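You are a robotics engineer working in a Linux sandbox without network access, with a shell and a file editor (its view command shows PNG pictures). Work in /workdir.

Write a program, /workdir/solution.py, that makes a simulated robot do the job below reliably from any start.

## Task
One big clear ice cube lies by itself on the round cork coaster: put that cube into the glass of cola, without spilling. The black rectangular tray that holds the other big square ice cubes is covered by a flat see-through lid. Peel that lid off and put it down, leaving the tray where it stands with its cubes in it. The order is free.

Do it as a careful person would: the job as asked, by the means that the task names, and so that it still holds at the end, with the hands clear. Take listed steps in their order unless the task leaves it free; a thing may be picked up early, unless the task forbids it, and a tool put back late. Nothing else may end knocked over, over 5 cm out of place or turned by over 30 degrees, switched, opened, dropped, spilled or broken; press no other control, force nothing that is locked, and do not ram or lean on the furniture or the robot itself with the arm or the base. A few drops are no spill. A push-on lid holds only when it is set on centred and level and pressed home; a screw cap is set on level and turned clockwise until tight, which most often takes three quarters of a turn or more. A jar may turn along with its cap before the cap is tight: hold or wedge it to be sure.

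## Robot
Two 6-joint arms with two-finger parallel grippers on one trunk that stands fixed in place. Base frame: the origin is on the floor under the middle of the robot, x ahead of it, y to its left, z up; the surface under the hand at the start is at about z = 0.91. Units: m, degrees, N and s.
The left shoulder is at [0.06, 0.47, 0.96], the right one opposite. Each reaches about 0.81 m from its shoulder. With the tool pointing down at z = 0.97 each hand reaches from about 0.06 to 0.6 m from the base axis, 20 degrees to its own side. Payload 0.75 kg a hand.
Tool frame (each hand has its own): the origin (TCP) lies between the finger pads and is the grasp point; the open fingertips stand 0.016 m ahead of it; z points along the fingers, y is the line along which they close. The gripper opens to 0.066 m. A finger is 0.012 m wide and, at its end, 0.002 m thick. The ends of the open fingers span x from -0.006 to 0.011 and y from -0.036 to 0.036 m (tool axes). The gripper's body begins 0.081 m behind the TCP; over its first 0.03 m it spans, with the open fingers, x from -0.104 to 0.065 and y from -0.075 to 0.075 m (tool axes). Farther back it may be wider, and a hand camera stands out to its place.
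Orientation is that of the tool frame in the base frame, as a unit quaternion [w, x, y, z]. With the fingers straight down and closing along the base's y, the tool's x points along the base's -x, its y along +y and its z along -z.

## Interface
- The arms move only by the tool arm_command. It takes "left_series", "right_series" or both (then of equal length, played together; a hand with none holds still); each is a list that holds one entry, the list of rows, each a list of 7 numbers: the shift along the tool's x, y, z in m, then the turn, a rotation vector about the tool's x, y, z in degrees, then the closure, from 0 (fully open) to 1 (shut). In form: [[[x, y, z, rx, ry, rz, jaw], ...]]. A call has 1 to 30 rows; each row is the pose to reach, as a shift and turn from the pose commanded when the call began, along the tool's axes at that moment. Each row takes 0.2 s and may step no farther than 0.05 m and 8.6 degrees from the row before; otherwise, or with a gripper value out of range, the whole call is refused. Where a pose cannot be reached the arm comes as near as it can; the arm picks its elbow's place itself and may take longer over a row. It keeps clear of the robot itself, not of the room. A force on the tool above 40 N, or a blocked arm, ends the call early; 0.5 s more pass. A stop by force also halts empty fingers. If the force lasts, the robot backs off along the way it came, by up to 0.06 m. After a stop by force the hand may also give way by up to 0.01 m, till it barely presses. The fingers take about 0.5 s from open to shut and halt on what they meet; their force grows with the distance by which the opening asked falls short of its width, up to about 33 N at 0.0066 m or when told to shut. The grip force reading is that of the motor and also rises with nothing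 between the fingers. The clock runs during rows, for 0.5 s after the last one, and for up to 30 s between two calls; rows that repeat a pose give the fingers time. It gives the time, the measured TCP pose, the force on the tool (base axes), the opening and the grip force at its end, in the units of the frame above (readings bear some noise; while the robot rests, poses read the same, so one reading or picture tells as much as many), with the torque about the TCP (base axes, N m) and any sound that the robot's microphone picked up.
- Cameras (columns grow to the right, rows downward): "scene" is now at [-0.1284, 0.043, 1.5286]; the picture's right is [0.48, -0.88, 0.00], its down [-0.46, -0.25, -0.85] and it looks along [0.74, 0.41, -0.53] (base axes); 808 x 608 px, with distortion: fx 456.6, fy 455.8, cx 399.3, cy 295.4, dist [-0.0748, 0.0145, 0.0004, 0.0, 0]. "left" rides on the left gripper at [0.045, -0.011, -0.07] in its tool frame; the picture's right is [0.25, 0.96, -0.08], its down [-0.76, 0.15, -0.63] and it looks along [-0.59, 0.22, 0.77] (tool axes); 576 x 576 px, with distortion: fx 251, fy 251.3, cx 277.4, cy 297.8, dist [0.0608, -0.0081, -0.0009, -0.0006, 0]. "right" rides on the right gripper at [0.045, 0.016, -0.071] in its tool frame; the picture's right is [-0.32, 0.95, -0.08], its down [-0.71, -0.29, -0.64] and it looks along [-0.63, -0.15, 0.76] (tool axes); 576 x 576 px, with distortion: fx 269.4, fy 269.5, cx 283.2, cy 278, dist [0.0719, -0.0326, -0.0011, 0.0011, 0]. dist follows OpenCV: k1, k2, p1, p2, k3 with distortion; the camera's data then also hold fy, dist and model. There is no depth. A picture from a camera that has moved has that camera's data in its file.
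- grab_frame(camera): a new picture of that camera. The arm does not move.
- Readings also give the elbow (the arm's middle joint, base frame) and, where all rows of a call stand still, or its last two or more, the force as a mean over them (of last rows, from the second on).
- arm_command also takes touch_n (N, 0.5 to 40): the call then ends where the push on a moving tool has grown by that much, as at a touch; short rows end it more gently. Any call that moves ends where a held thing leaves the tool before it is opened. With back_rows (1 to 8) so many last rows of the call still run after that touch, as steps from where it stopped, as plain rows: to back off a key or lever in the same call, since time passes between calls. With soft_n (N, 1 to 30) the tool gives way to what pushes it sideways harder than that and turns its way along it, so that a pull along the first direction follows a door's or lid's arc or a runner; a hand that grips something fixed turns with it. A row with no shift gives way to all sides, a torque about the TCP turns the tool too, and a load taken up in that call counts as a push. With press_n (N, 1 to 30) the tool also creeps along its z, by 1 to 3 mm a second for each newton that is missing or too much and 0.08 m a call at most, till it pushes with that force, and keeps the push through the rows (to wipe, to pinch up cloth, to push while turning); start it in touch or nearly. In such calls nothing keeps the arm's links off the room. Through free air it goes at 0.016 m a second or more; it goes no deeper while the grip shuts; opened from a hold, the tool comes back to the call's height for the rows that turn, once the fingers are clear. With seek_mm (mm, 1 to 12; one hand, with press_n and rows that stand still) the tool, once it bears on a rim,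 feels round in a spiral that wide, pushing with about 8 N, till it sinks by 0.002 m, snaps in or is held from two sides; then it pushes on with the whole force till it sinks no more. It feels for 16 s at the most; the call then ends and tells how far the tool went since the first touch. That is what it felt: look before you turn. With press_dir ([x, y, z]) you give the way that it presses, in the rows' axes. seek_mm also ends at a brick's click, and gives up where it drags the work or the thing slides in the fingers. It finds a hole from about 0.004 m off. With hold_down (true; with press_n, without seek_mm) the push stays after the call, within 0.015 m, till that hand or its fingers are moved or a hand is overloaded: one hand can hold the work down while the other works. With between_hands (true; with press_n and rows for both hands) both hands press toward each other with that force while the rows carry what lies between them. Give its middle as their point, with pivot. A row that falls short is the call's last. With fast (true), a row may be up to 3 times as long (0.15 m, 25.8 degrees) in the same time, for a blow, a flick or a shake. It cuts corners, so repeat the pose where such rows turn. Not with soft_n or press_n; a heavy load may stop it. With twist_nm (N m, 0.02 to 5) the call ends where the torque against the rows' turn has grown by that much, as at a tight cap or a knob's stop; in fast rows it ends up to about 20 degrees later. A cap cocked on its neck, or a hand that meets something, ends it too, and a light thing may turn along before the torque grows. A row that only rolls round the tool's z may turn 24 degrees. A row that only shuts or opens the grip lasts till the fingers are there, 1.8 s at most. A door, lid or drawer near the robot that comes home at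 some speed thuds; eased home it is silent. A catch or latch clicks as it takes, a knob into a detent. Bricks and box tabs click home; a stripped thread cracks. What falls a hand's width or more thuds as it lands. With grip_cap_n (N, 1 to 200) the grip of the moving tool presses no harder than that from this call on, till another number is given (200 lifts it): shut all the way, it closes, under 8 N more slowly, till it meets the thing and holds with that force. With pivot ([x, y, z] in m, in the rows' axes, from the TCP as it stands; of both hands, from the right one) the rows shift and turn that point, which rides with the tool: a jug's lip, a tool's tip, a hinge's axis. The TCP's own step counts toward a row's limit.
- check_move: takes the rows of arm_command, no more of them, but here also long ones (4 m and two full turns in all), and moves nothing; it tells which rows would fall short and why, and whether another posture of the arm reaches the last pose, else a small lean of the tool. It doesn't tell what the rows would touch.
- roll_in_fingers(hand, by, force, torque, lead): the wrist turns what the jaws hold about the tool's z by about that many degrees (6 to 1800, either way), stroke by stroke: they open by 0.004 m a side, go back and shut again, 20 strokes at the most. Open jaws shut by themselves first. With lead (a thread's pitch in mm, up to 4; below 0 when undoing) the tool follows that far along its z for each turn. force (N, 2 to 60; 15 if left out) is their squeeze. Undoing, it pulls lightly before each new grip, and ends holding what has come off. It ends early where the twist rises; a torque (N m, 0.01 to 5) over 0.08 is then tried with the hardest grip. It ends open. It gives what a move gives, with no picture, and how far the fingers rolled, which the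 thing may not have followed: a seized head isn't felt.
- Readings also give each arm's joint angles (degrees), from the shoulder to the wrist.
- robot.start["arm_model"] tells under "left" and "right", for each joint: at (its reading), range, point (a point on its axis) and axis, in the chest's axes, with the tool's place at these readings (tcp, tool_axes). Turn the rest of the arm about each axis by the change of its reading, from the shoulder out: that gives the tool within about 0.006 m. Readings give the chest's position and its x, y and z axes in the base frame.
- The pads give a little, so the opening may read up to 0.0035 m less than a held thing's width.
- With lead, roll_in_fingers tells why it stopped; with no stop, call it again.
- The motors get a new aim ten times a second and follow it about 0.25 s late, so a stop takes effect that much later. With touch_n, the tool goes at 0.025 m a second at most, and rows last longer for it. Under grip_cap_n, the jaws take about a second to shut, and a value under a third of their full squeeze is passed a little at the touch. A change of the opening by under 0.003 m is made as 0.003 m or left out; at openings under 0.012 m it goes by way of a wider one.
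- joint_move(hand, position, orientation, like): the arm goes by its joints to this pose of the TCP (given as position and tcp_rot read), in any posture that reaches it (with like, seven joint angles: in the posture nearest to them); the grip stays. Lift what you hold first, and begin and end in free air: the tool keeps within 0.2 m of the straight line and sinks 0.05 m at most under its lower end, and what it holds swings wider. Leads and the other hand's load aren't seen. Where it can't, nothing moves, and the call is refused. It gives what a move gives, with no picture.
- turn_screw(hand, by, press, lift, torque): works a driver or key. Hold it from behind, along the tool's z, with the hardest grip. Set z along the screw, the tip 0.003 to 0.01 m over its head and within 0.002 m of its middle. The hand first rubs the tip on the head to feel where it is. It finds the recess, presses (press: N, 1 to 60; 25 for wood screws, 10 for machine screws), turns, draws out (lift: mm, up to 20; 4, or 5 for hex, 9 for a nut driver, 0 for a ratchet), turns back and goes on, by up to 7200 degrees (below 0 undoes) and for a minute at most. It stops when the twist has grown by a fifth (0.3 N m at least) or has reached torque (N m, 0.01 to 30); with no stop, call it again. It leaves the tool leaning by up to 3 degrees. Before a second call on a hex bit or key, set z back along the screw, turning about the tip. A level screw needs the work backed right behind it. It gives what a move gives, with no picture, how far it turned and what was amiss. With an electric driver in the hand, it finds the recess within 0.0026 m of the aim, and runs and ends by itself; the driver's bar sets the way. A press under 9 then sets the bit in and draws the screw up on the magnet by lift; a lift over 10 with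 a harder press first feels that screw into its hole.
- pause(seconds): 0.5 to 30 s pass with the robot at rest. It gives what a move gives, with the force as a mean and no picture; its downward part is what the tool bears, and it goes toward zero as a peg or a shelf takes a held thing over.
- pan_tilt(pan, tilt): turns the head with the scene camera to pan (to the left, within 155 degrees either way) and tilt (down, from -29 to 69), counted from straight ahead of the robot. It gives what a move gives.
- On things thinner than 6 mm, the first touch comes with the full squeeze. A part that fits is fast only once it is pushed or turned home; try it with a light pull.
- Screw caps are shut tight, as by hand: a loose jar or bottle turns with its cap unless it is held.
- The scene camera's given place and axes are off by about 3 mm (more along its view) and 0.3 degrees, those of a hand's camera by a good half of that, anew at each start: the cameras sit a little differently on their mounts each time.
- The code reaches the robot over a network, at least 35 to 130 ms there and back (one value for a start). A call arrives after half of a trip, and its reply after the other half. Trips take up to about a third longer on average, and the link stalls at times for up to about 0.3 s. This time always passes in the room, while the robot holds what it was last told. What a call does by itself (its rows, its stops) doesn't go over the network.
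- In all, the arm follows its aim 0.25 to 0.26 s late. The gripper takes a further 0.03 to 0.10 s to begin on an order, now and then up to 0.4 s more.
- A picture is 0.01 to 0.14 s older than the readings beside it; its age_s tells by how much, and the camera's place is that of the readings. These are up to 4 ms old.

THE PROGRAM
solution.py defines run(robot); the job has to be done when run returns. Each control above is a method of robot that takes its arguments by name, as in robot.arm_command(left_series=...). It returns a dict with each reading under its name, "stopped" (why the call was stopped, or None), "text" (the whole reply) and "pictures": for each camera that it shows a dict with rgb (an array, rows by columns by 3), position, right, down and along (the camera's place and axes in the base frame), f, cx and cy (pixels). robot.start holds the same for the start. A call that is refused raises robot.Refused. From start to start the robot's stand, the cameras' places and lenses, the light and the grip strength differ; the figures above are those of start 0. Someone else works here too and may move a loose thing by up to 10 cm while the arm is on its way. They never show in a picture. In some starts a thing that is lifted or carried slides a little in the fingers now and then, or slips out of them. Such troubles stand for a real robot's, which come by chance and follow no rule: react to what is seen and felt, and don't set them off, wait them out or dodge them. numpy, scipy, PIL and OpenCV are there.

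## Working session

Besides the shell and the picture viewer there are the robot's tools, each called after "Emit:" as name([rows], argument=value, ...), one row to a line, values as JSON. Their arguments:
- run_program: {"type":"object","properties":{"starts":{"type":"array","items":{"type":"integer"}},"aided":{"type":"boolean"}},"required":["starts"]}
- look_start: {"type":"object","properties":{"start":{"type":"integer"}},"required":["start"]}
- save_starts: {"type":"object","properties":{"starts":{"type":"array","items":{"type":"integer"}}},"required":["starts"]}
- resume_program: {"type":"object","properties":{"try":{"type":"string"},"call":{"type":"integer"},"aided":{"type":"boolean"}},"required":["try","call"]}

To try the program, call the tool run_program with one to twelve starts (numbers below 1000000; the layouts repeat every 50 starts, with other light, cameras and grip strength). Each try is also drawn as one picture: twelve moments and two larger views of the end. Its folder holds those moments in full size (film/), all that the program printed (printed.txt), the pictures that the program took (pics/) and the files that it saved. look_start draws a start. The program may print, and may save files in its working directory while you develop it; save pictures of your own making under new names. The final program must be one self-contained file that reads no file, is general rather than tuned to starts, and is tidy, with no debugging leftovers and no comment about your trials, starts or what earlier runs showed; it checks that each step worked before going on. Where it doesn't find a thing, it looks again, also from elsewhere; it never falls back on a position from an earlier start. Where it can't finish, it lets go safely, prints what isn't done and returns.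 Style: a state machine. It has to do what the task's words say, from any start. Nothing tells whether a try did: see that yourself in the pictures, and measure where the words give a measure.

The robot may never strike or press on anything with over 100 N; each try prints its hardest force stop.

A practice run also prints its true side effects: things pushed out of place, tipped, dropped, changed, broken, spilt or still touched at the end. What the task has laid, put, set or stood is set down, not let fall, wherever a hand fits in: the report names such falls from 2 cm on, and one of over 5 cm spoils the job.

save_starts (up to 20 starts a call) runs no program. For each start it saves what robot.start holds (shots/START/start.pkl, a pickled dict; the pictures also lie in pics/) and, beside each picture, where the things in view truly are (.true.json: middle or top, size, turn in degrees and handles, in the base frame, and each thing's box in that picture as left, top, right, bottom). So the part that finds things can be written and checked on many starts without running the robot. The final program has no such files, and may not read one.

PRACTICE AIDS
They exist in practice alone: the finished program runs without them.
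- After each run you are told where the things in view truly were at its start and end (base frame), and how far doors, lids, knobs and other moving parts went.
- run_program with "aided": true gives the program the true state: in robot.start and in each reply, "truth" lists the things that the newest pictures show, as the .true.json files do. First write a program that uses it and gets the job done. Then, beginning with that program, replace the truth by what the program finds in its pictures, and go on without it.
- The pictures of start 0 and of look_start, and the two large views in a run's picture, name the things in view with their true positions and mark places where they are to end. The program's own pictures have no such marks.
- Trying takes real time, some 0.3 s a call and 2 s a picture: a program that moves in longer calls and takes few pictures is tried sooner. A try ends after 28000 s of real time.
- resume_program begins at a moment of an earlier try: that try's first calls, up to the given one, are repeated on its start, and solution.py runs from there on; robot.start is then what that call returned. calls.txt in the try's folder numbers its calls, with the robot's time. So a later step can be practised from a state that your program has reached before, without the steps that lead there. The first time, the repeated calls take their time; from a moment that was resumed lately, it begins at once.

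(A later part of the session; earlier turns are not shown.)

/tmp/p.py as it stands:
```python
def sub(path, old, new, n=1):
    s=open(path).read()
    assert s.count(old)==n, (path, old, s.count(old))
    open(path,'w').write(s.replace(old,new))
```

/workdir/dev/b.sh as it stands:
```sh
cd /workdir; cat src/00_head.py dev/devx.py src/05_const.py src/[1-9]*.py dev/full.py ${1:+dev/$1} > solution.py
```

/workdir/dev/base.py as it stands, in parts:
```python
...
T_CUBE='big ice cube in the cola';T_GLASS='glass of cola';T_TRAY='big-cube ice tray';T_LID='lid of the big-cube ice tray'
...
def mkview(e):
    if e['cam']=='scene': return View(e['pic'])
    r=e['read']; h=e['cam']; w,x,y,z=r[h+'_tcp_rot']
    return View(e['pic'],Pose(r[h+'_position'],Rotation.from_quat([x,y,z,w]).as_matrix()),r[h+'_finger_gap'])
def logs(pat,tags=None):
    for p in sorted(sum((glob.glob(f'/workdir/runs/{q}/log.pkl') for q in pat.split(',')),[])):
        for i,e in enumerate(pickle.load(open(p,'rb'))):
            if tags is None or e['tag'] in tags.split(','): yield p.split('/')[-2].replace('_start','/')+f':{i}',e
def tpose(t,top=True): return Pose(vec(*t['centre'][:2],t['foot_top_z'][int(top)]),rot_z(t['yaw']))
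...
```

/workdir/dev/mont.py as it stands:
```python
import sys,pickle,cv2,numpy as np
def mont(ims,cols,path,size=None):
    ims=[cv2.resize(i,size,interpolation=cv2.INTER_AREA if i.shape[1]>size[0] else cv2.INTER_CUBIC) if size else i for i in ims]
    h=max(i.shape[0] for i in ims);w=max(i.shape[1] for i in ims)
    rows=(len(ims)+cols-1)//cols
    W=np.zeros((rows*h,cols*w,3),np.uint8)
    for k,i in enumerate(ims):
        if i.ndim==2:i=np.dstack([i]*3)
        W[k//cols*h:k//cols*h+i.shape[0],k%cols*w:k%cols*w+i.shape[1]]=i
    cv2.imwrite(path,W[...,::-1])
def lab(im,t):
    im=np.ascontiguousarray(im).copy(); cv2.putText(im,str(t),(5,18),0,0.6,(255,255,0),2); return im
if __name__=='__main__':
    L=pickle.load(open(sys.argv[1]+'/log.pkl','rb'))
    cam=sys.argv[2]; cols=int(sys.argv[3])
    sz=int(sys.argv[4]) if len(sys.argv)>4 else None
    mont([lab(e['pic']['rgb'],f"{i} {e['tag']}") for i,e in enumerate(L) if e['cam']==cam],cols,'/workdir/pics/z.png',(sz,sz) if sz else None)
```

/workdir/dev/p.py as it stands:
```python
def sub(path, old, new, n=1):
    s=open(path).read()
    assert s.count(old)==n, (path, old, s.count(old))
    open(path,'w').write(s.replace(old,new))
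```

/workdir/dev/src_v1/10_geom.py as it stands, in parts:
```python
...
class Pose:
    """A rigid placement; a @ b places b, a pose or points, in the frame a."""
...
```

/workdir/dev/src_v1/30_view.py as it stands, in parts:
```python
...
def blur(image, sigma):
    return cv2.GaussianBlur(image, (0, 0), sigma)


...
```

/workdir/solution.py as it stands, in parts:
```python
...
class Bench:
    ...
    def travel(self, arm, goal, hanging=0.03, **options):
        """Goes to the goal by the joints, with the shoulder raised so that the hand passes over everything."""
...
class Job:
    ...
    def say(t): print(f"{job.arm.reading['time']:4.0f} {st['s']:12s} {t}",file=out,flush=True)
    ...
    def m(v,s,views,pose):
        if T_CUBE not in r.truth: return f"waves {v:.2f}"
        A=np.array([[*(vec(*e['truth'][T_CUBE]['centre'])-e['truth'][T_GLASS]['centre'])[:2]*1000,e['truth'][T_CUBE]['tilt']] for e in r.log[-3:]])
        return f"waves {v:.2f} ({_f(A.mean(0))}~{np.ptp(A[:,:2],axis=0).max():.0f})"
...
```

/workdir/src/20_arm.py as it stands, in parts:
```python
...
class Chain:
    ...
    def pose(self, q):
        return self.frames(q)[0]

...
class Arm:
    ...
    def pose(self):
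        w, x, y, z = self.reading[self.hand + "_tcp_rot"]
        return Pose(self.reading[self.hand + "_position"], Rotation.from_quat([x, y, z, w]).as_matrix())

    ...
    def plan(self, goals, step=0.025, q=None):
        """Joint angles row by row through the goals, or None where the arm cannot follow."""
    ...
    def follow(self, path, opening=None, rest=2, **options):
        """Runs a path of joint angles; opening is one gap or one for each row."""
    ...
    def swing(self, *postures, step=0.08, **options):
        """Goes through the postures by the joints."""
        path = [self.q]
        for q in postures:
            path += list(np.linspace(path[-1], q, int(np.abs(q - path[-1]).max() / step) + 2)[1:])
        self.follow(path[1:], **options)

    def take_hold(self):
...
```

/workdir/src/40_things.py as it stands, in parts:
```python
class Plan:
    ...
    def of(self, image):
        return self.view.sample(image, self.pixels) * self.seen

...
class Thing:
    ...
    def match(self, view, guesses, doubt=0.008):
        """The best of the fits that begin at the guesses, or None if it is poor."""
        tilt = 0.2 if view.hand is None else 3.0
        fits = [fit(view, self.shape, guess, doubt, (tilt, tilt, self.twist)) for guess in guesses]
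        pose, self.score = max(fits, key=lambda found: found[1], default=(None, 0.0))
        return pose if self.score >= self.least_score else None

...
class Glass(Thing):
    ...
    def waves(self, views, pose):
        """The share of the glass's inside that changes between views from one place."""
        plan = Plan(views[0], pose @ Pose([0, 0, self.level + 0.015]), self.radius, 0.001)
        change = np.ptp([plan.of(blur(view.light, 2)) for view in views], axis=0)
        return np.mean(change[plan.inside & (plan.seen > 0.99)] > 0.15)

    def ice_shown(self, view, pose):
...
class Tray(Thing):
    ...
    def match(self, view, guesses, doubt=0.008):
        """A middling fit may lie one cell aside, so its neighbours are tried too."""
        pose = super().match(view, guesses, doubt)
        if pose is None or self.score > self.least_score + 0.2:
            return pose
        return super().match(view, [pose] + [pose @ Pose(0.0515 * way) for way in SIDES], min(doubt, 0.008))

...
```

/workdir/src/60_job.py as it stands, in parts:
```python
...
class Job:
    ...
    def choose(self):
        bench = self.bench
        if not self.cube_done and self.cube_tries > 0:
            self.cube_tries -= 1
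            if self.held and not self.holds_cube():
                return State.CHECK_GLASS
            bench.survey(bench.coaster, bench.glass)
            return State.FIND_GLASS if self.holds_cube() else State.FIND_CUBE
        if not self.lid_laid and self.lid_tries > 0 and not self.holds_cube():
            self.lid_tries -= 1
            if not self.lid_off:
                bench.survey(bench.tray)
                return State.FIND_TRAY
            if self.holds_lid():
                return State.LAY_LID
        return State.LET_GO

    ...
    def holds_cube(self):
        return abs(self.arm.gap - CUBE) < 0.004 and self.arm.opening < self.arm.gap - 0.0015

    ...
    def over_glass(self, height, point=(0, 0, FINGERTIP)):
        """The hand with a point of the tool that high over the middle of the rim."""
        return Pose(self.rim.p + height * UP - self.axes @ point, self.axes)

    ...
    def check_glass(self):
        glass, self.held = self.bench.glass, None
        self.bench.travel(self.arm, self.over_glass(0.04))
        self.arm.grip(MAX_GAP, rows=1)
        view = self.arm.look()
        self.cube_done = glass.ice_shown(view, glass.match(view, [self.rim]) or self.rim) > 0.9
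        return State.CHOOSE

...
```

```bash
cd /workdir && cut -c1-170 runs/044_start474/say.txt
```

```text
  10 choose       g65.9 el93 F13 cube in tool -126 -629 235 y-18 t0 lean 0 | cube-rim -66 -419 -66
  10 choose       spot ice tray head 0.60 err 6 4 -0 r0.0 #3
  10 choose       spot glass of cola head 0.61 err 3 4 -0 r41.2 #3
  10 choose       spot coaster head 1.03 err 3 2 1 r46.8 #3
  18 find_cube    g65.9 el56 F-4 cube in tool -1 -2 98 y43 t0 lean 40 | cube-rim -66 -419 -66
  18 find_cube    sight coaster 0.97 err 0 1 -4 #4
  18 find_cube    votes 2 -1 20 y75 0.23 lead 0.06 true y72
  20 find_cube    g65.9 el49 F-3 cube in tool -5 0 55 y43 t0 lean 40 | cube-rim -66 -419 -66
  20 find_cube    sight coaster 0.95 err 1 1 -3 #5
  20 find_cube    votes 2 -1 20 y75 0.23 lead 0.08 true y72
  23 find_cube    g65.9 el48 F-4 cube in tool -5 -2 56 y18 t0 lean 45 | cube-rim -66 -419 -66
  23 find_cube    sight coaster 0.95 err 3 3 -4 #6
  23 find_cube    votes 2 -1 20 y75 0.26 lead 0.16 true y72
  27 take_cube    g65.9 el47 F-0 cube in tool -5 -4 54 y1 t0 lean 59 | cube-rim -66 -419 -66
  27 take_cube    sight coaster 0.96 err 4 4 -3 #7
  27 take_cube    votes 2 -1 20 y75 0.24 lead 0.13 true y72
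  29 take_cube    g65.9 el35 F-0 cube in tool -3 -5 13 y1 t0 lean 59 | cube-rim -66 -419 -66
  33 take_cube    g40.5 el35 F3 cube in tool -6 -4 12 y-2 t0 lean 59 | cube-rim -64 -418 -66
  34 take_cube    g40.5 el37 F-4 cube in tool -6 -5 12 y-2 t0 lean 59 | cube-rim -72 -416 -43
  36 find_glass   !!! Setback('the left arm was stopped: stopped in row 2 (left hand): the force on the tool passed its limit at 40 N (the readings are from after the sto
  39 back_off     g40.5 el48 F-2 cube in tool -5 -4 12 y-2 t1 lean 59 | cube-rim -106 -403 -12
  45 choose       g40.5 el93 F8 cube in tool -7 0 14 y-1 t58 lean 0 | cube-rim -187 208 153
  45 choose       spot ice tray head 0.60 err 7 4 -1 r0.0 #8
  45 choose       spot glass of cola head 0.61 err 4 4 -1 r41.2 #8
  45 choose       spot coaster head 1.05 err 4 2 -0 r46.9 #8
  52 find_glass   g40.5 el57 F-7 cube in tool -8 0 13 y-2 t59 lean 0 | cube-rim 11 0 61
  52 find_glass   sight glass of cola 0.61 err -3 2 -4 #9
  54 find_glass   g40.5 el65 F9 cube in tool -7 -0 14 y-1 t58 lean 0 | cube-rim 4 -1 36
  54 find_glass   sight glass of cola 0.54 err -2 2 -4 #10
  58 release_cube g40.5 el77 F7 cube in tool -8 -0 14 y-1 t59 lean 0 | cube-rim -1 0 -15
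  60 release_cube g40.5 el77 F-5 cube in tool -8 -0 14 y-1 t59 lean 0 | cube-rim -1 0 -15
  64 release_cube g12.4 el79 F16 cube in tool -8 3 37 y17 t90 lean 1 | cube-rim 9 -1 -56
  71 release_cube g12.4 el73 F-10 cube in tool -7 2 51 y12 t94 lean 0 | cube-rim 6 0 -42
  71 calm_cola    waves 0.65 (6 0 94~0)
  75 calm_cola    g12.4 el79 F22 cube in tool -6 2 38 y11 t90 lean 1 | cube-rim 8 -1 -56
  82 calm_cola    g12.4 el73 F-10 cube in tool -7 2 52 y11 t94 lean 0 | cube-rim 7 -1 -42
  82 calm_cola    waves 0.64 (7 -1 94~0)
  86 calm_cola    g12.4 el79 F23 cube in tool -6 2 37 y11 t90 lean 1 | cube-rim 8 -2 -56
  93 calm_cola    g12.4 el73 F-10 cube in tool -9 3 51 y11 t94 lean 0 | cube-rim 8 -1 -42
  93 calm_cola    waves 0.61 (8 -1 94~0)
  97 calm_cola    g12.4 el79 F20 cube in tool -7 2 37 y13 t90 lean 1 | cube-rim 8 -2 -56
 104 calm_cola    g12.4 el73 F-10 cube in tool -8 3 52 y11 t94 lean 0 | cube-rim 8 -1 -42
 104 calm_cola    waves 0.95 (8 -1 94~0)
 108 calm_cola    g12.4 el79 F22 cube in tool -7 2 37 y15 t90 lean 1 | cube-rim 9 -2 -56
 115 calm_cola    g12.4 el73 F-11 cube in tool -7 3 52 y11 t94 lean 0 | cube-rim 7 0 -42
 115 calm_cola    waves 0.60 (7 0 94~0)
 119 calm_cola    g12.4 el79 F21 cube in tool -4 2 37 y11 t90 lean 1 | cube-rim 8 -2 -56
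 126 calm_cola    g12.4 el73 F-10 cube in tool -7 3 51 y11 t94 lean 0 | cube-rim 6 0 -42
 126 calm_cola    waves 0.96 (6 0 94~0)
 130 calm_cola    g12.4 el79 F24 cube in tool -6 2 38 y11 t90 lean 1 | cube-rim 7 -2 -56
 137 calm_cola    g12.4 el73 F-10 cube in tool -7 3 51 y11 t94 lean 0 | cube-rim 6 0 -42
 137 calm_cola    waves 0.70 (6 0 94~0)
 141 calm_cola    g12.4 el79 F22 cube in tool -8 1 37 y11 t90 lean 1 | cube-rim 8 -3 -56
 148 calm_cola    g12.4 el73 F-10 cube in tool -7 3 52 y11 t94 lean 0 | cube-rim 6 0 -42
 148 calm_cola    waves 0.00 (6 0 94~0)
 151 calm_cola    g12.4 el70 F-11 cube in tool -8 3 71 y11 t94 lean 0 | cube-rim 6 0 -42
 153 check_glass  g12.4 el65 F-11 cube in tool -8 3 94 y11 t94 lean 0 | cube-rim 6 0 -42
 154 check_glass  g65.9 el65 F-4 cube in tool -8 3 94 y11 t94 lean 0 | cube-rim 6 0 -42
 154 check_glass  ice 2.57
 158 choose       g65.9 el93 F10 cube in tool -199 -206 212 y-16 t94 lean 0 | cube-rim 6 0 -42
 158 choose       spot ice tray head 0.60 err 6 4 -0 r0.0 #36
 158 choose       spot glass of cola head 0.46 NO r41.2 #36
 158 choose       spot coaster head 1.04 err 3 2 1 r46.7 #36
 165 find_tray    g65.9 el77 F-8
 168 find_tray    g65.9 el77 F-7
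 168 find_tray    sight ice tray 0.74 err 2 5 -3 #37
 168 find_tray    inspect [0.9 1.2 0.9 0.8 0.8 0.6] 5
 176 catch_lid    g65.9 el82 F7 tip -121 -1 44 | tray 0 0 -25 y0 t0 [-50 0] | lid 0 0 -1 y0 t0 [-4 2]
 176 catch_lid    sight ice tray 0.67 err 3 6 -2 #38
 178 catch_lid    g65.9 el85 F7 tip -113 1 -4 | tray 0 0 -25 y0 t0 [-50 0] | lid 0 0 -1 y0 t0 [-4 2]
 178 catch_lid    sight ice tray 0.58 err 6 5 -3 #39
 181 catch_lid    g30.0 el86 F6 tip -101 1 -14 | tray 0 0 -25 y0 t0 [-50 0] | lid 0 0 -1 y0 t0 [-4 2]
 181 catch_lid    rest 0.66 err 0 -5 -13 #40
 184 catch_lid    g30.2 el83 F0 tip -82 -1 -17 | tray 0 0 -25 y0 t0 [-50 0] | lid 0 0 -1 y0 t0 [-4 2]
 191 catch_lid    g30.2 el80 F-13 tip -82 -1 8 | tray 2 0 -19 y0 t4 [-51 11] | lid 4 0 5 y0 t4 [-5 14]
 193 catch_lid    g30.2 el80 F-13 tip -82 -0 8 | tray 2 0 -19 y0 t4 [-51 11] | lid 4 0 5 y0 t4 [-5 14]
 193 catch_lid    pitch 3.0 #41
 195 catch_lid    g30.0 el80 F-10 tip -82 0 19 | tray 3 0 -25 y0 t0 [-50 0] | lid 4 0 10 y0 t0 [-4 24]
 195 catch_lid    pitch 0.7 #42
 198 catch_lid    g30.0 el79 F-0 tip -69 -0 8 | tray 3 0 -25 y0 t0 [-50 0] | lid 4 0 9 y0 t0 [-4 21]
 199 catch_lid    g1.9 el80 F-0 tip -64 1 15 | tray -0 2 -25 y0 t0 [-50 0] | lid 2 2 13 y0 t0 [-4 30]
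 202 peel_lid     g1.9 el78 F-10 tip -61 0 28 | tray -0 2 -25 y0 t0 [-50 0] | lid 3 2 19 y0 t1 [-5 43]
 202 peel_lid     pitch 0.5 #43
 205 peel_lid     g1.9 el73 F-2 tip -51 -1 38 | tray -0 2 -25 y0 t0 [-50 0] | lid 4 2 25 y0 t0 [-4 53]
 205 peel_lid     pitch 0.1 #44
 207 peel_lid     g1.9 el68 F-2 tip -38 -2 44 | tray -0 2 -25 y0 t0 [-50 0] | lid 3 2 28 y0 t0 [-4 60]
 207 peel_lid     pitch -0.3 #45
 210 peel_lid     g1.9 el67 F-11 tip -39 -1 47 | tray -0 2 -25 y0 t0 [-50 0] | lid 3 2 29 y0 t1 [-6 64]
 210 peel_lid     pitch -0.5 #46
 212 peel_lid     g1.9 el66 F-13 tip -38 -2 52 | tray 1 2 -20 y0 t4 [-51 10] | lid 7 2 31 y0 t5 [-6 68]
 212 peel_lid     pitch 2.7 #47
 213 peel_lid     g1.9 el66 F-10 tip -38 -1 52 | tray 2 3 -20 y0 t4 [-51 10] | lid 7 2 32 y0 t5 [-5 68]
 213 peel_lid     pitch 3.3 #48
 220 peel_lid     wait g1.9 el66 F-10 tip -38 -1 52 | tray 1 3 -20 y0 t3 [-51 9] | lid 6 2 32 y0 t5 [-5 68]
 220 peel_lid     pitch 3.5 #49
 227 peel_lid     wait g1.9 el66 F-12 tip -39 -1 52 | tray 1 3 -21 y0 t3 [-50 8] | lid 6 2 32 y0 t5 [-5 68]
 227 peel_lid     pitch 3.2 #50
 234 peel_lid     wait g1.9 el66 F-11 tip -38 -1 56 | tray -0 3 -25 y0 t0 [-50 0] | lid 20 3 21 y0 t28 [-29 72]
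 234 peel_lid     pitch 1.2 #51
 237 peel_lid     g1.9 el62 F-5 tip -21 -1 59 | tray -1 4 -25 y0 t0 [-50 0] | lid 32 4 19 y0 t33 [-36 76]
 237 peel_lid     pitch 1.6 #52
 240 peel_lid     g1.9 el57 F-4 tip -4 -2 62 | tray -1 4 -25 y0 t0 [-50 0] | lid 47 4 19 y0 t35 [-38 78]
 240 peel_lid     pitch 1.7 #53
 242 peel_lid     g1.9 el55 F-4 tip -2 0 65 | tray -3 6 -25 y1 t0 [-50 0] | lid 47 6 19 y1 t38 [-41 80]
 242 peel_lid     pitch 2.0 #54
 244 peel_lid     g1.9 el54 F-10 tip -2 0 65 | tray -3 6 -25 y1 t0 [-50 0] | lid 48 6 19 y0 t40 [-43 82]
 244 peel_lid     pitch 2.1 #55
 246 peel_lid     g1.9 el53 F-12 tip -1 1 70 | tray -5 7 -23 y1 t1 [-50 3] | lid 48 7 21 y1 t44 [-43 86]
 246 peel_lid     pitch 1.5 #56
 248 peel_lid     g1.9 el52 F-12 tip -2 2 73 | tray -7 8 -22 y1 t2 [-50 5] | lid 48 8 22 y1 t47 [-43 88]
 248 peel_lid     pitch 0.7 #57
 250 peel_lid     g1.9 el51 F-12 tip -1 2 79 | tray -8 7 -20 y2 t4 [-51 10] | lid 46 9 27 y1 t49 [-40 94]
 250 peel_lid     pitch -0.5 #58
 252 peel_lid     g1.9 el49 F-14 tip 1 1 85 | tray -9 7 -17 y1 t6 [-51 16] | lid 47 8 31 y1 t52 [-37 100]
 252 peel_lid     pitch -1.6 #59
 254 peel_lid     g1.9 el50 F-0 tip 4 1 86 | tray -9 7 -17 y1 t5 [-51 15] | lid 51 9 30 y2 t56 [-40 102]
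 254 peel_lid     pitch -1.8 #60
 256 peel_lid     g1.9 el51 F-7 tip 7 -1 91 | tray -9 5 -15 y1 t7 [-51 21] | lid 52 6 33 y2 t60 [-38 106]
 256 peel_lid     pitch -3.5 #61
 263 peel_lid     wait g1.9 el51 F-8 tip 7 -1 92 | tray -8 5 -16 y1 t7 [-51 19] | lid 55 6 33 y2 t64 [-40 106]
 263 peel_lid     pitch -3.9 #62
 270 peel_lid     wait g1.9 el51 F-7 tip 7 -1 92 | tray -8 5 -16 y0 t6 [-51 17] | lid 55 6 33 y2 t64 [-40 106]
 270 peel_lid     pitch -4.0 #63
 277 peel_lid     wait g1.9 el51 F-7 tip 7 -1 92 | tray -8 5 -17 y0 t6 [-51 15] | lid 55 6 33 y2 t65 [-40 106]
 277 peel_lid     pitch -3.9 #64
 284 peel_lid     wait g1.9 el51 F-8 tip 7 -1 92 | tray -8 5 -18 y0 t5 [-51 14] | lid 55 6 33 y2 t66 [-40 106]
 284 peel_lid     pitch -3.6 #65
 290 peel_lid     wait g1.9 el51 F-5 tip 8 -1 92 | tray -7 5 -19 y1 t5 [-51 12] | lid 55 6 33 y2 t66 [-40 108]
 290 peel_lid     pitch -3.2 #66
 297 peel_lid     wait g1.9 el51 F-6 tip 8 -1 92 | tray -7 5 -19 y1 t4 [-51 11] | lid 54 6 33 y2 t66 [-40 108]
 297 peel_lid     pitch -2.8 #67
 299 peel_lid     g1.9 el52 F0 tip 12 -1 99 | tray -8 6 -16 y1 t6 [-51 17] | lid 56 7 39 y2 t69 [-35 114]
 299 peel_lid     pitch -4.2 #68
 306 peel_lid     wait g1.9 el52 F-3 tip 12 -1 99 | tray -8 6 -17 y1 t6 [-51 15] | lid 56 7 40 y2 t72 [-36 116]
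 306 peel_lid     pitch -4.0 #69
 313 peel_lid     wait g1.9 el52 F-2 tip 12 -1 99 | tray -8 6 -18 y1 t5 [-51 14] | lid 55 7 40 y2 t72 [-35 116]
 313 peel_lid     pitch -3.7 #70
 320 peel_lid     wait g1.9 el52 F-3 tip 12 -1 99 | tray -8 6 -18 y1 t5 [-51 13] | lid 55 7 40 y2 t72 [-35 118]
 320 peel_lid     pitch -3.4 #71
 327 peel_lid     wait g1.9 el52 F-2 tip 12 -1 99 | tray -8 6 -19 y1 t4 [-51 12] | lid 54 7 40 y2 t72 [-35 118]
 327 peel_lid     pitch -3.1 #72
 334 peel_lid     wait g1.9 el52 F-4 tip 12 -1 99 | tray -8 6 -20 y1 t4 [-51 10] | lid 54 7 40 y2 t72 [-35 118]
 334 peel_lid     pitch -2.6 #73
 336 peel_lid     g1.9 el53 F6 tip 22 -0 115 | tray -7 8 -25 y1 t0 [-50 0] | lid 52 8 60 y2 t66 [-17 136]
 336 peel_lid     pitch 0.2 #74
 338 peel_lid     g2.1 el54 F5 tip 32 1 123 | tray -7 8 -25 y1 t0 [-50 0] | lid 65 10 70 y1 t62 [-5 144]
 338 peel_lid     pitch 0.7 #75
 341 peel_lid     g2.1 el54 F6 tip 41 1 132 | tray -7 8 -25 y1 t0 [-50 0] | lid 77 9 80 y1 t60 [6 154]
 341 peel_lid     pitch 1.0 #76
 344 peel_lid     g2.1 el50 F-7 tip 44 1 144 | tray -7 8 -25 y1 t0 [-50 0] | lid 80 10 92 y2 t60 [18 166]
 344 peel_lid     pitch 1.3 #77
 347 peel_lid     g2.1 el46 F-4 tip 45 -0 161 | tray -7 8 -25 y1 t0 [-50 0] | lid 81 10 110 y2 t60 [35 182]
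 347 peel_lid     pitch 1.6 #78
 347 lay_lid      place 120 300 -51 y-38
 354 lay_lid      g2.1 el63 F11 tip 22 -92 256 | tray -7 8 -25 y1 t0 [-50 0] | lid 43 -83 201 y22 t69 [119 282]
 358 lay_lid      g2.1 el63 F-1 tip 9 0 167 | tray -7 8 -25 y1 t0 [-50 0] | lid 31 4 110 y3 t69 [31 189]
 365 lay_lid      g2.1 el90 F6 tip -68 -0 27 | tray -7 8 -25 y1 t0 [-50 0] | lid -13 2 23 y-1 t1 [0 46]
 366 lay_lid      g2.1 el90 F6 tip -74 0 18 | tray -7 8 -25 y1 t0 [-50 0] | lid -15 2 19 y-1 t1 [0 37]
 368 lay_lid      g24.1 el87 F-1 tip -74 0 17 | tray -7 8 -25 y1 t0 [-50 0] | lid -7 1 18 y-2 t2 [0 36]
 372 lay_lid      g23.9 el71 F0 tip -100 0 52 | tray -7 8 -25 y1 t0 [-50 0] | lid -6 1 2 y-2 t0 [0 5]
 373 lay_lid      g0.0 el71 F1 tip -90 0 56 | tray -7 8 -25 y1 t0 [-50 0] | lid -6 1 2 y-2 t0 [0 5]
 380 check_tray   g65.9 el77 F4 tip -144 2 101 | tray -7 8 -25 y1 t0 [-50 0] | lid 121 308 -48 y-36 t0 [-50 -45]
 381 check_tray   g65.9 el77 F5 tip -144 2 101 | tray -7 8 -25 y1 t0 [-50 0] | lid 121 308 -48 y-36 t0 [-50 -45]
 381 check_tray   sight ice tray 0.57 err 3 4 -3 #80
 381 check_tray   inspect [1.6 2.2 1.7 1.7 1.7 1.7] 5
 392 retire       g65.9 el93 F8 cube in tool -130 -151 167 y5 t94 lean 18 | cube-rim 6 0 -42
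 394 retire       g65.9 el93 F9 cube in tool -197 -209 213 y-16 t94 lean 0 | cube-rim 6 0 -42
 394 retire       end
```

View /workdir/runs/044_start474/film.png

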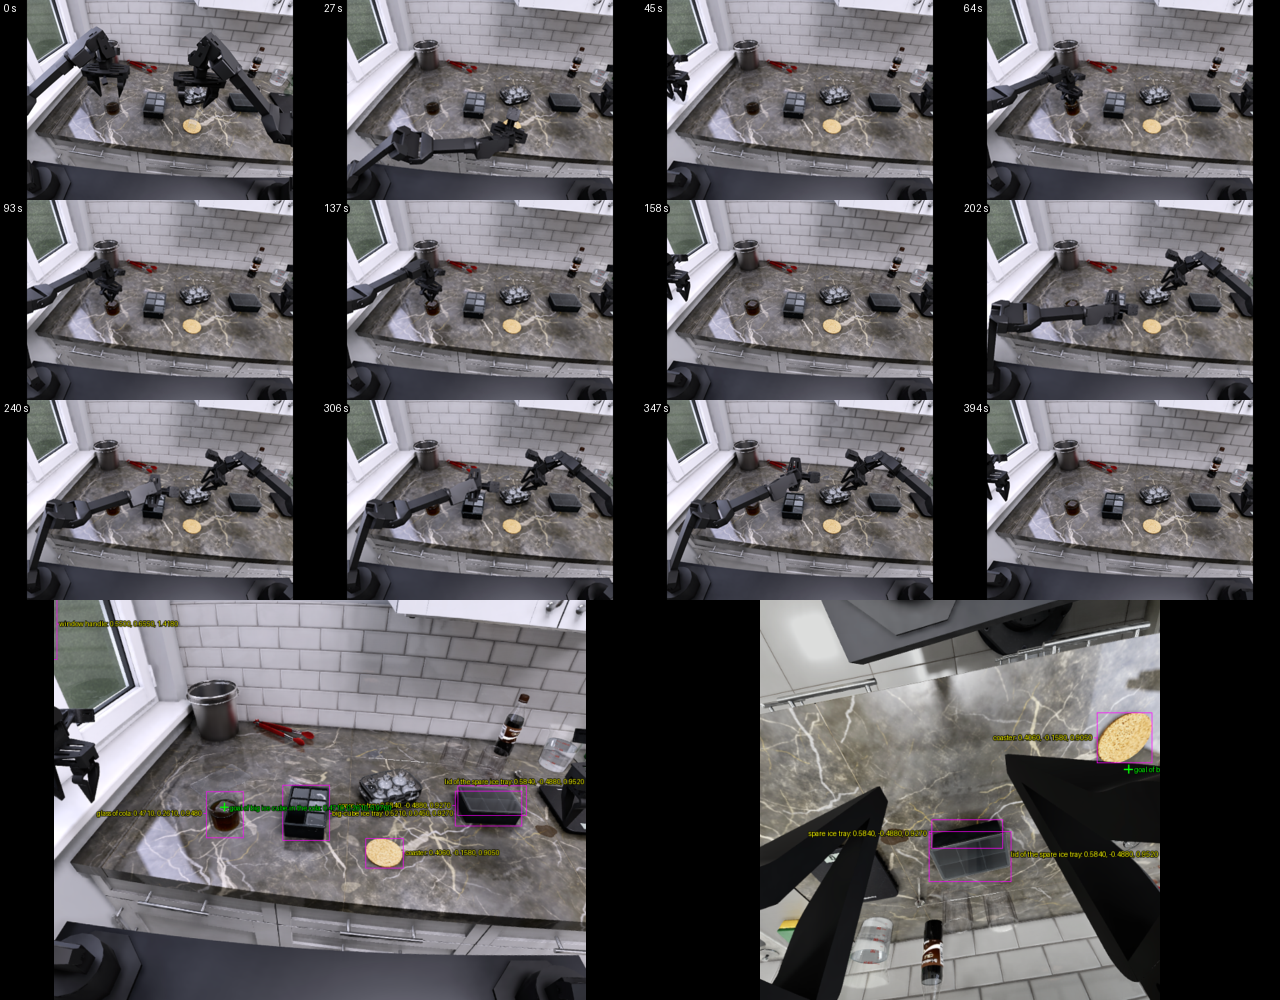

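```bash
cd /workdir && cat > dev/u1.py <<'EOF'
exec(open('dev/base.py').read())
L=[(n,e) for n,e in logs(sys.argv[1],'calm_cola')]
ims=[]
for n,e in L[:6]+L[-6:]:
    v=mkview(e); print(n,e['read']['time'],e['pic'].get('age_s'),v.pose.p,v.rgb.mean((0,1)),np.median(v.light))
    ims.append(lab(cv2.resize(np.uint8(255*(v.rgb/255)**.7),(400,400)),n))
mont(ims,3,Z)
EOF
python3 dev/u1.py 044_start474; grep -n "" runs/044_start474/calls.txt | sed -n '14,24p' | cut -c1-220
```

```text
044/474:11 71.1 0.106 [0.4267 0.2782 1.0722] [88.9277 86.8081 85.5006] -0.43888474
044/474:12 71.1 0.129 [0.4267 0.2782 1.0722] [97.8036 95.4979 94.086 ] -0.27253628
044/474:13 71.1 0.118 [0.4267 0.2782 1.0722] [93.984  91.7529 90.3867] -0.32500252
044/474:14 81.8 0.116 [0.4272 0.2771 1.0728] [85.8632 83.8119 82.5394] -0.48906788
044/474:15 81.8 0.105 [0.4272 0.2771 1.0728] [90.8415 88.6367 87.295 ] -0.38559422
044/474:16 81.8 0.128 [0.4272 0.2771 1.0728] [94.2114 91.928  90.5495] -0.32226434
044/474:29 137.0 0.132 [0.427  0.2776 1.0721] [98.5075 96.1675 94.7397] -0.26537833
044/474:30 137.0 0.122 [0.427  0.2776 1.0721] [93.2995 91.0617 89.6954] -0.33463398
044/474:31 137.0 0.135 [0.427  0.2776 1.0721] [88.6937 86.5602 85.2513] -0.4404416
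044/474:32 148.1 0.132 [0.4268 0.2778 1.0727] [89.5543 87.4025 86.0761] -0.4221252
044/474:33 148.1 0.112 [0.4268 0.2778 1.0727] [93.3163 91.0818 89.7125] -0.3345178
044/474:34 148.1 0.125 [0.4268 0.2778 1.0727] [88.8882 86.7481 85.4315] -0.4390925
14:14 29.4 s arm_command
15:15 33.0 s arm_command
16:16 34.5 s arm_command
17:17 35.5 s arm_command
18:18 36.2 s joint_move
19:19 37.2 s joint_move
20:20 39.2 s arm_command
21:21 44.8 s arm_command
22:22 44.8 s grab_frame
23:23 52.3 s arm_command
24:24 52.4 s grab_frame
```

View /workdir/pics/z.png

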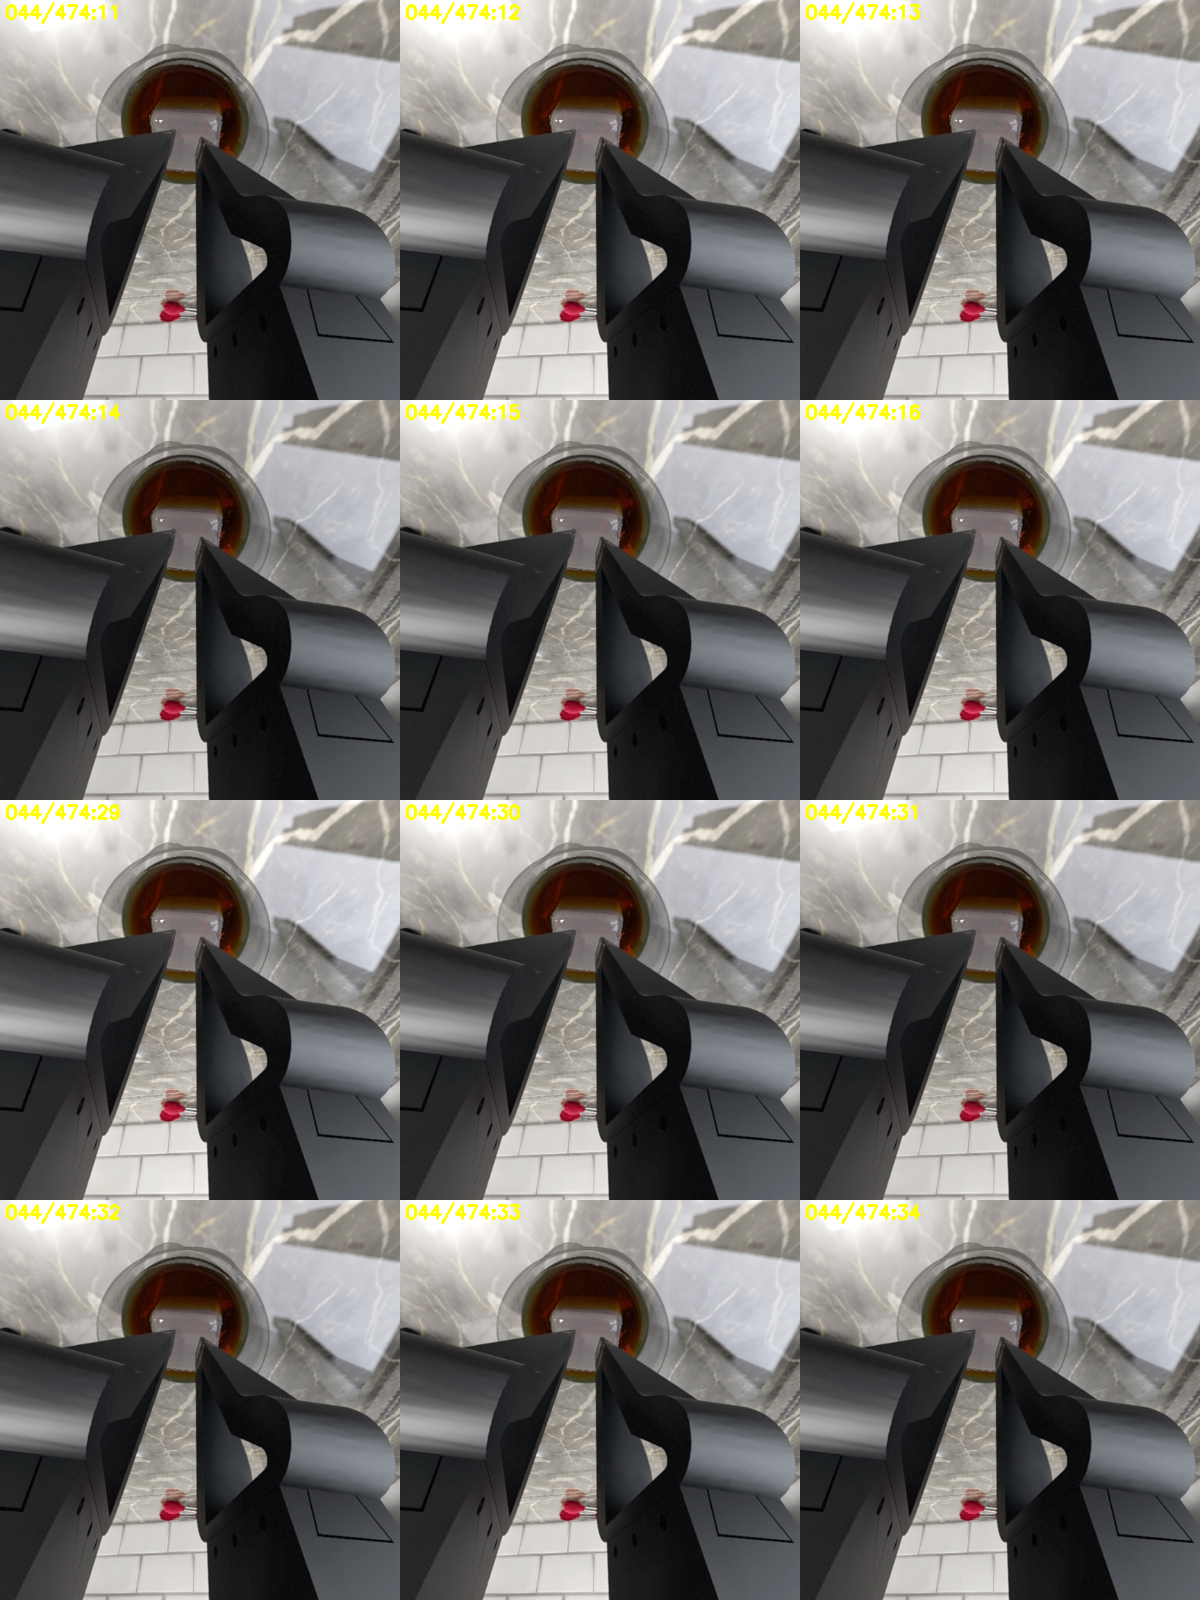

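```bash
cd /workdir && cat > /tmp/e.py <<'EOF'
exec(open('/workdir/dev/p.py').read())
sub('src/20_arm.py','''        """Goes through the postures by the joints."""
        path = [self.q]
        for q in postures:
            path += list(np.linspace(path[-1], q, int(np.abs(q - path[-1]).max() / step) + 2)[1:])
        self.follow(path[1:], **options)
''','''        """Goes through the postures by the joints, easing in and out."""
        corners = np.array([self.q, *postures])
        way = np.r_[0, np.cumsum(np.abs(np.diff(corners, axis=0)).max(axis=1) + 1e-9)]
        marks = way[-1] * (1 - np.cos(np.linspace(0, np.pi, int(1.4 * way[-1] / step) + 4)[1:])) / 2
        self.follow(np.transpose([np.interp(marks, way, joint) for joint in corners.T]), **options)
''')
sub('src/40_things.py','''        change = np.ptp([plan.of(blur(view.light, 2)) for view in views], axis=0)
        return np.mean(change[plan.inside & (plan.seen > 0.99)] > 0.15)
''','''        shots = np.array([plan.of(blur(view.light, 2))[plan.inside & (plan.seen > 0.99)] for view in views])
        exposures = np.median(shots - shots[0], axis=1, keepdims=True)
        return np.mean(np.ptp(shots - exposures, axis=0) > 0.15)
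''')
EOF
python3 /tmp/e.py && sh dev/b.sh && cat > dev/u2.py <<'EOF'
exec(open('dev/base.py').read())
for p in sorted(glob.glob('runs/04[0124]*')+glob.glob('runs/03[89]*')):
    try: L=[(n,e) for n,e in logs(p[5:],'calm_cola')]
    except Exception: continue
    out=[]
    for i in range(0,len(L)-2,3):
        V=[mkview(e) for n,e in L[i:i+3]]; T=L[i][1]['truth']; g=Glass()
        if i==0: P=g.match(V[0],[Pose(tpose(T[T_GLASS]).p)]) or Pose(tpose(T[T_GLASS]).p)
        A=np.array([e['truth'][T_CUBE]['centre'] for n,e in L[i:i+3]])
        out.append(f'{g.waves(V,P):.2f}/{np.ptp(A,axis=0).max()*1000:.0f}')
    print(p,' '.join(out))
EOF
python3 dev/u2.py
```

```text
runs/038_start251 
runs/039_start251 
runs/040_start251 
runs/041_start250 0.43/1 0.00/0 0.00/0 0.00/0
runs/041_start251 0.05/0 0.03/0 0.00/0 0.00/0 0.00/0
runs/041_start262 0.18/1 0.00/1 0.00/0 0.00/0
runs/041_start334 0.29/1 0.00/0 0.00/0 0.00/0
runs/041_start351 0.18/0 0.06/1 0.07/0 0.06/0 0.06/0 0.15/1 0.08/1 0.04/0 0.01/0 0.00/0 0.00/0
runs/041_start452 
runs/041_start453 0.02/1 0.00/0 0.00/0 0.00/0
runs/041_start455 0.20/1 0.01/0 0.00/0 0.00/0
runs/041_start457 0.21/0 0.03/0 0.00/0 0.00/0 0.00/0
runs/041_start458 0.68/2 0.12/1 0.02/0 0.00/0 0.00/0 0.00/0
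runs/041_start460 0.01/0 0.00/0 0.00/0
runs/041_start461 0.68/3 0.06/1 0.02/0 0.02/0 0.02/1 0.02/0 0.01/1 0.03/1 0.03/0 0.03/1 0.03/1 0.01/1
runs/042_start251 0.00/0 0.00/0
runs/042_start334 0.00/0 0.00/0
runs/042_start351 0.00/0 0.00/0
runs/042_start452 
runs/042_start453 0.00/0 0.00/0
runs/042_start461 0.01/0 0.46/2 0.00/0 0.00/0
runs/042_start465 0.00/0 0.00/0
runs/042_start469 0.00/0 0.00/0
runs/042_start472 0.00/0 0.00/0
runs/042_start474 
runs/044_start474 0.00/0 0.00/0 0.00/0 0.00/0 0.00/0 0.00/0 0.00/0 0.00/0
```

```bash
cd /workdir && cat > /tmp/e.py <<'EOF'
exec(open('/workdir/dev/p.py').read())
J='src/60_job.py'
sub(J,'            if self.held and not self.holds_cube():','            if self.axes is not None and not self.holds_cube():')
sub(J,'''        glass, self.held = self.bench.glass, None
        self.bench.travel(self.arm, self.over_glass(0.04))
''','''        glass, post, self.axes = self.bench.glass, self.over_glass(0.04), None
        self.bench.travel(self.arm, post)
''')
EOF
python3 /tmp/e.py && sh dev/b.sh && cat > dev/sm.py <<'EOF'
import sys,glob,re
for d in sorted(glob.glob(f'/workdir/runs/{sys.argv[1]}*')):
    try: L=open(d+'/say.txt').read().splitlines()
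    except OSError: continue
    g=lambda *k:[l for l in L if all(x in l for x in k)]
    o=[d.split('start')[1]]
    o.append('spot '+','.join(re.search(r' (\d\.\d\d) ',l)[1][1:]+('!' if ' NO ' in l else '') for l in g(' spot ')))
    o.append('v%d'%len(g(' votes ')))
    t=[l for l in g('take_cube',' g4') if 'tool' in l]
    if t: o.append('grip '+re.search(r'tool (.*?) \|',t[-1])[1])
    o.append('gl '+','.join(re.search(r'cola (\S+)',l)[1][1:] for l in g('sight glass')))
    t=g('release_cube','cube-rim')
    if t: o.append('rel '+t[0].split('rim ')[1]+' '+re.search(r'F\S+',t[min(2,len(t)-1)])[0])
    o.append('w'+','.join(l.split('waves ')[1][1:4] for l in g('waves')))
    o+= [l.split('glass')[1].strip() for l in g('check_glass',' ice ')]
    o.append('tr '+','.join(re.search(r'tray (\d\S+)',l)[1][1:] for l in g('sight ice tray')))
    o+= [l.split('inspect ')[1] for l in g('inspect')]
    o.append('catch '+','.join(re.search(r'pitch (\S+)',l)[1] for l in g('catch_lid','pitch'))+' '+','.join(m[1] for l in g('catch_lid') if (m:=re.search(r' (g\d\.\d) ',l))))
    o.append('waits %d'%len(g(' wait ')))
    tl=[int(re.search(r'\| tray .*? t(\d+)',l)[1]) for l in g('| tray')]
    if tl: o.append(f'tilt {max(tl)}')
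    o+= [l.split('lay_lid')[1].strip() for l in g(' place ')]
    t=g('| tray')
    if t: o.append('end '+t[-1].split('| ',1)[1])
    print('; '.join(o))
    for l in g('!!!'): print('    ',l[:190])
EOF
python3 dev/sm.py 044; python3 -c "
import ast;ast.parse(open('solution.py').read())"
```

```text
474; spot .60,.61,.03,.60,.61,.05,.60,.46!,.04; v4; grip -6 -5 12 y-2 t0 lean 59; gl .61,.54; rel -1 0 -15 F16; w.65,.64,.61,.95,.60,.96,.70,.00; ice 2.57; tr .74,.67,.58,.57; [0.9 1.2 0.9 0.8 0.8 0.6] 5; [1.6 2.2 1.7 1.7 1.7 1.7] 5; catch 3.0,0.7 g1.9; waits 14; tilt 7; place 120 300 -51 y-38; end tray -7 8 -25 y1 t0 [-50 0] | lid 121 308 -48 y-36 t0 [-50 -45]
       36 find_glass   !!! Setback('the left arm was stopped: stopped in row 2 (left hand): the force on the tool passed its limit at 40 N (the readings are from after the stop); the commanded po
```

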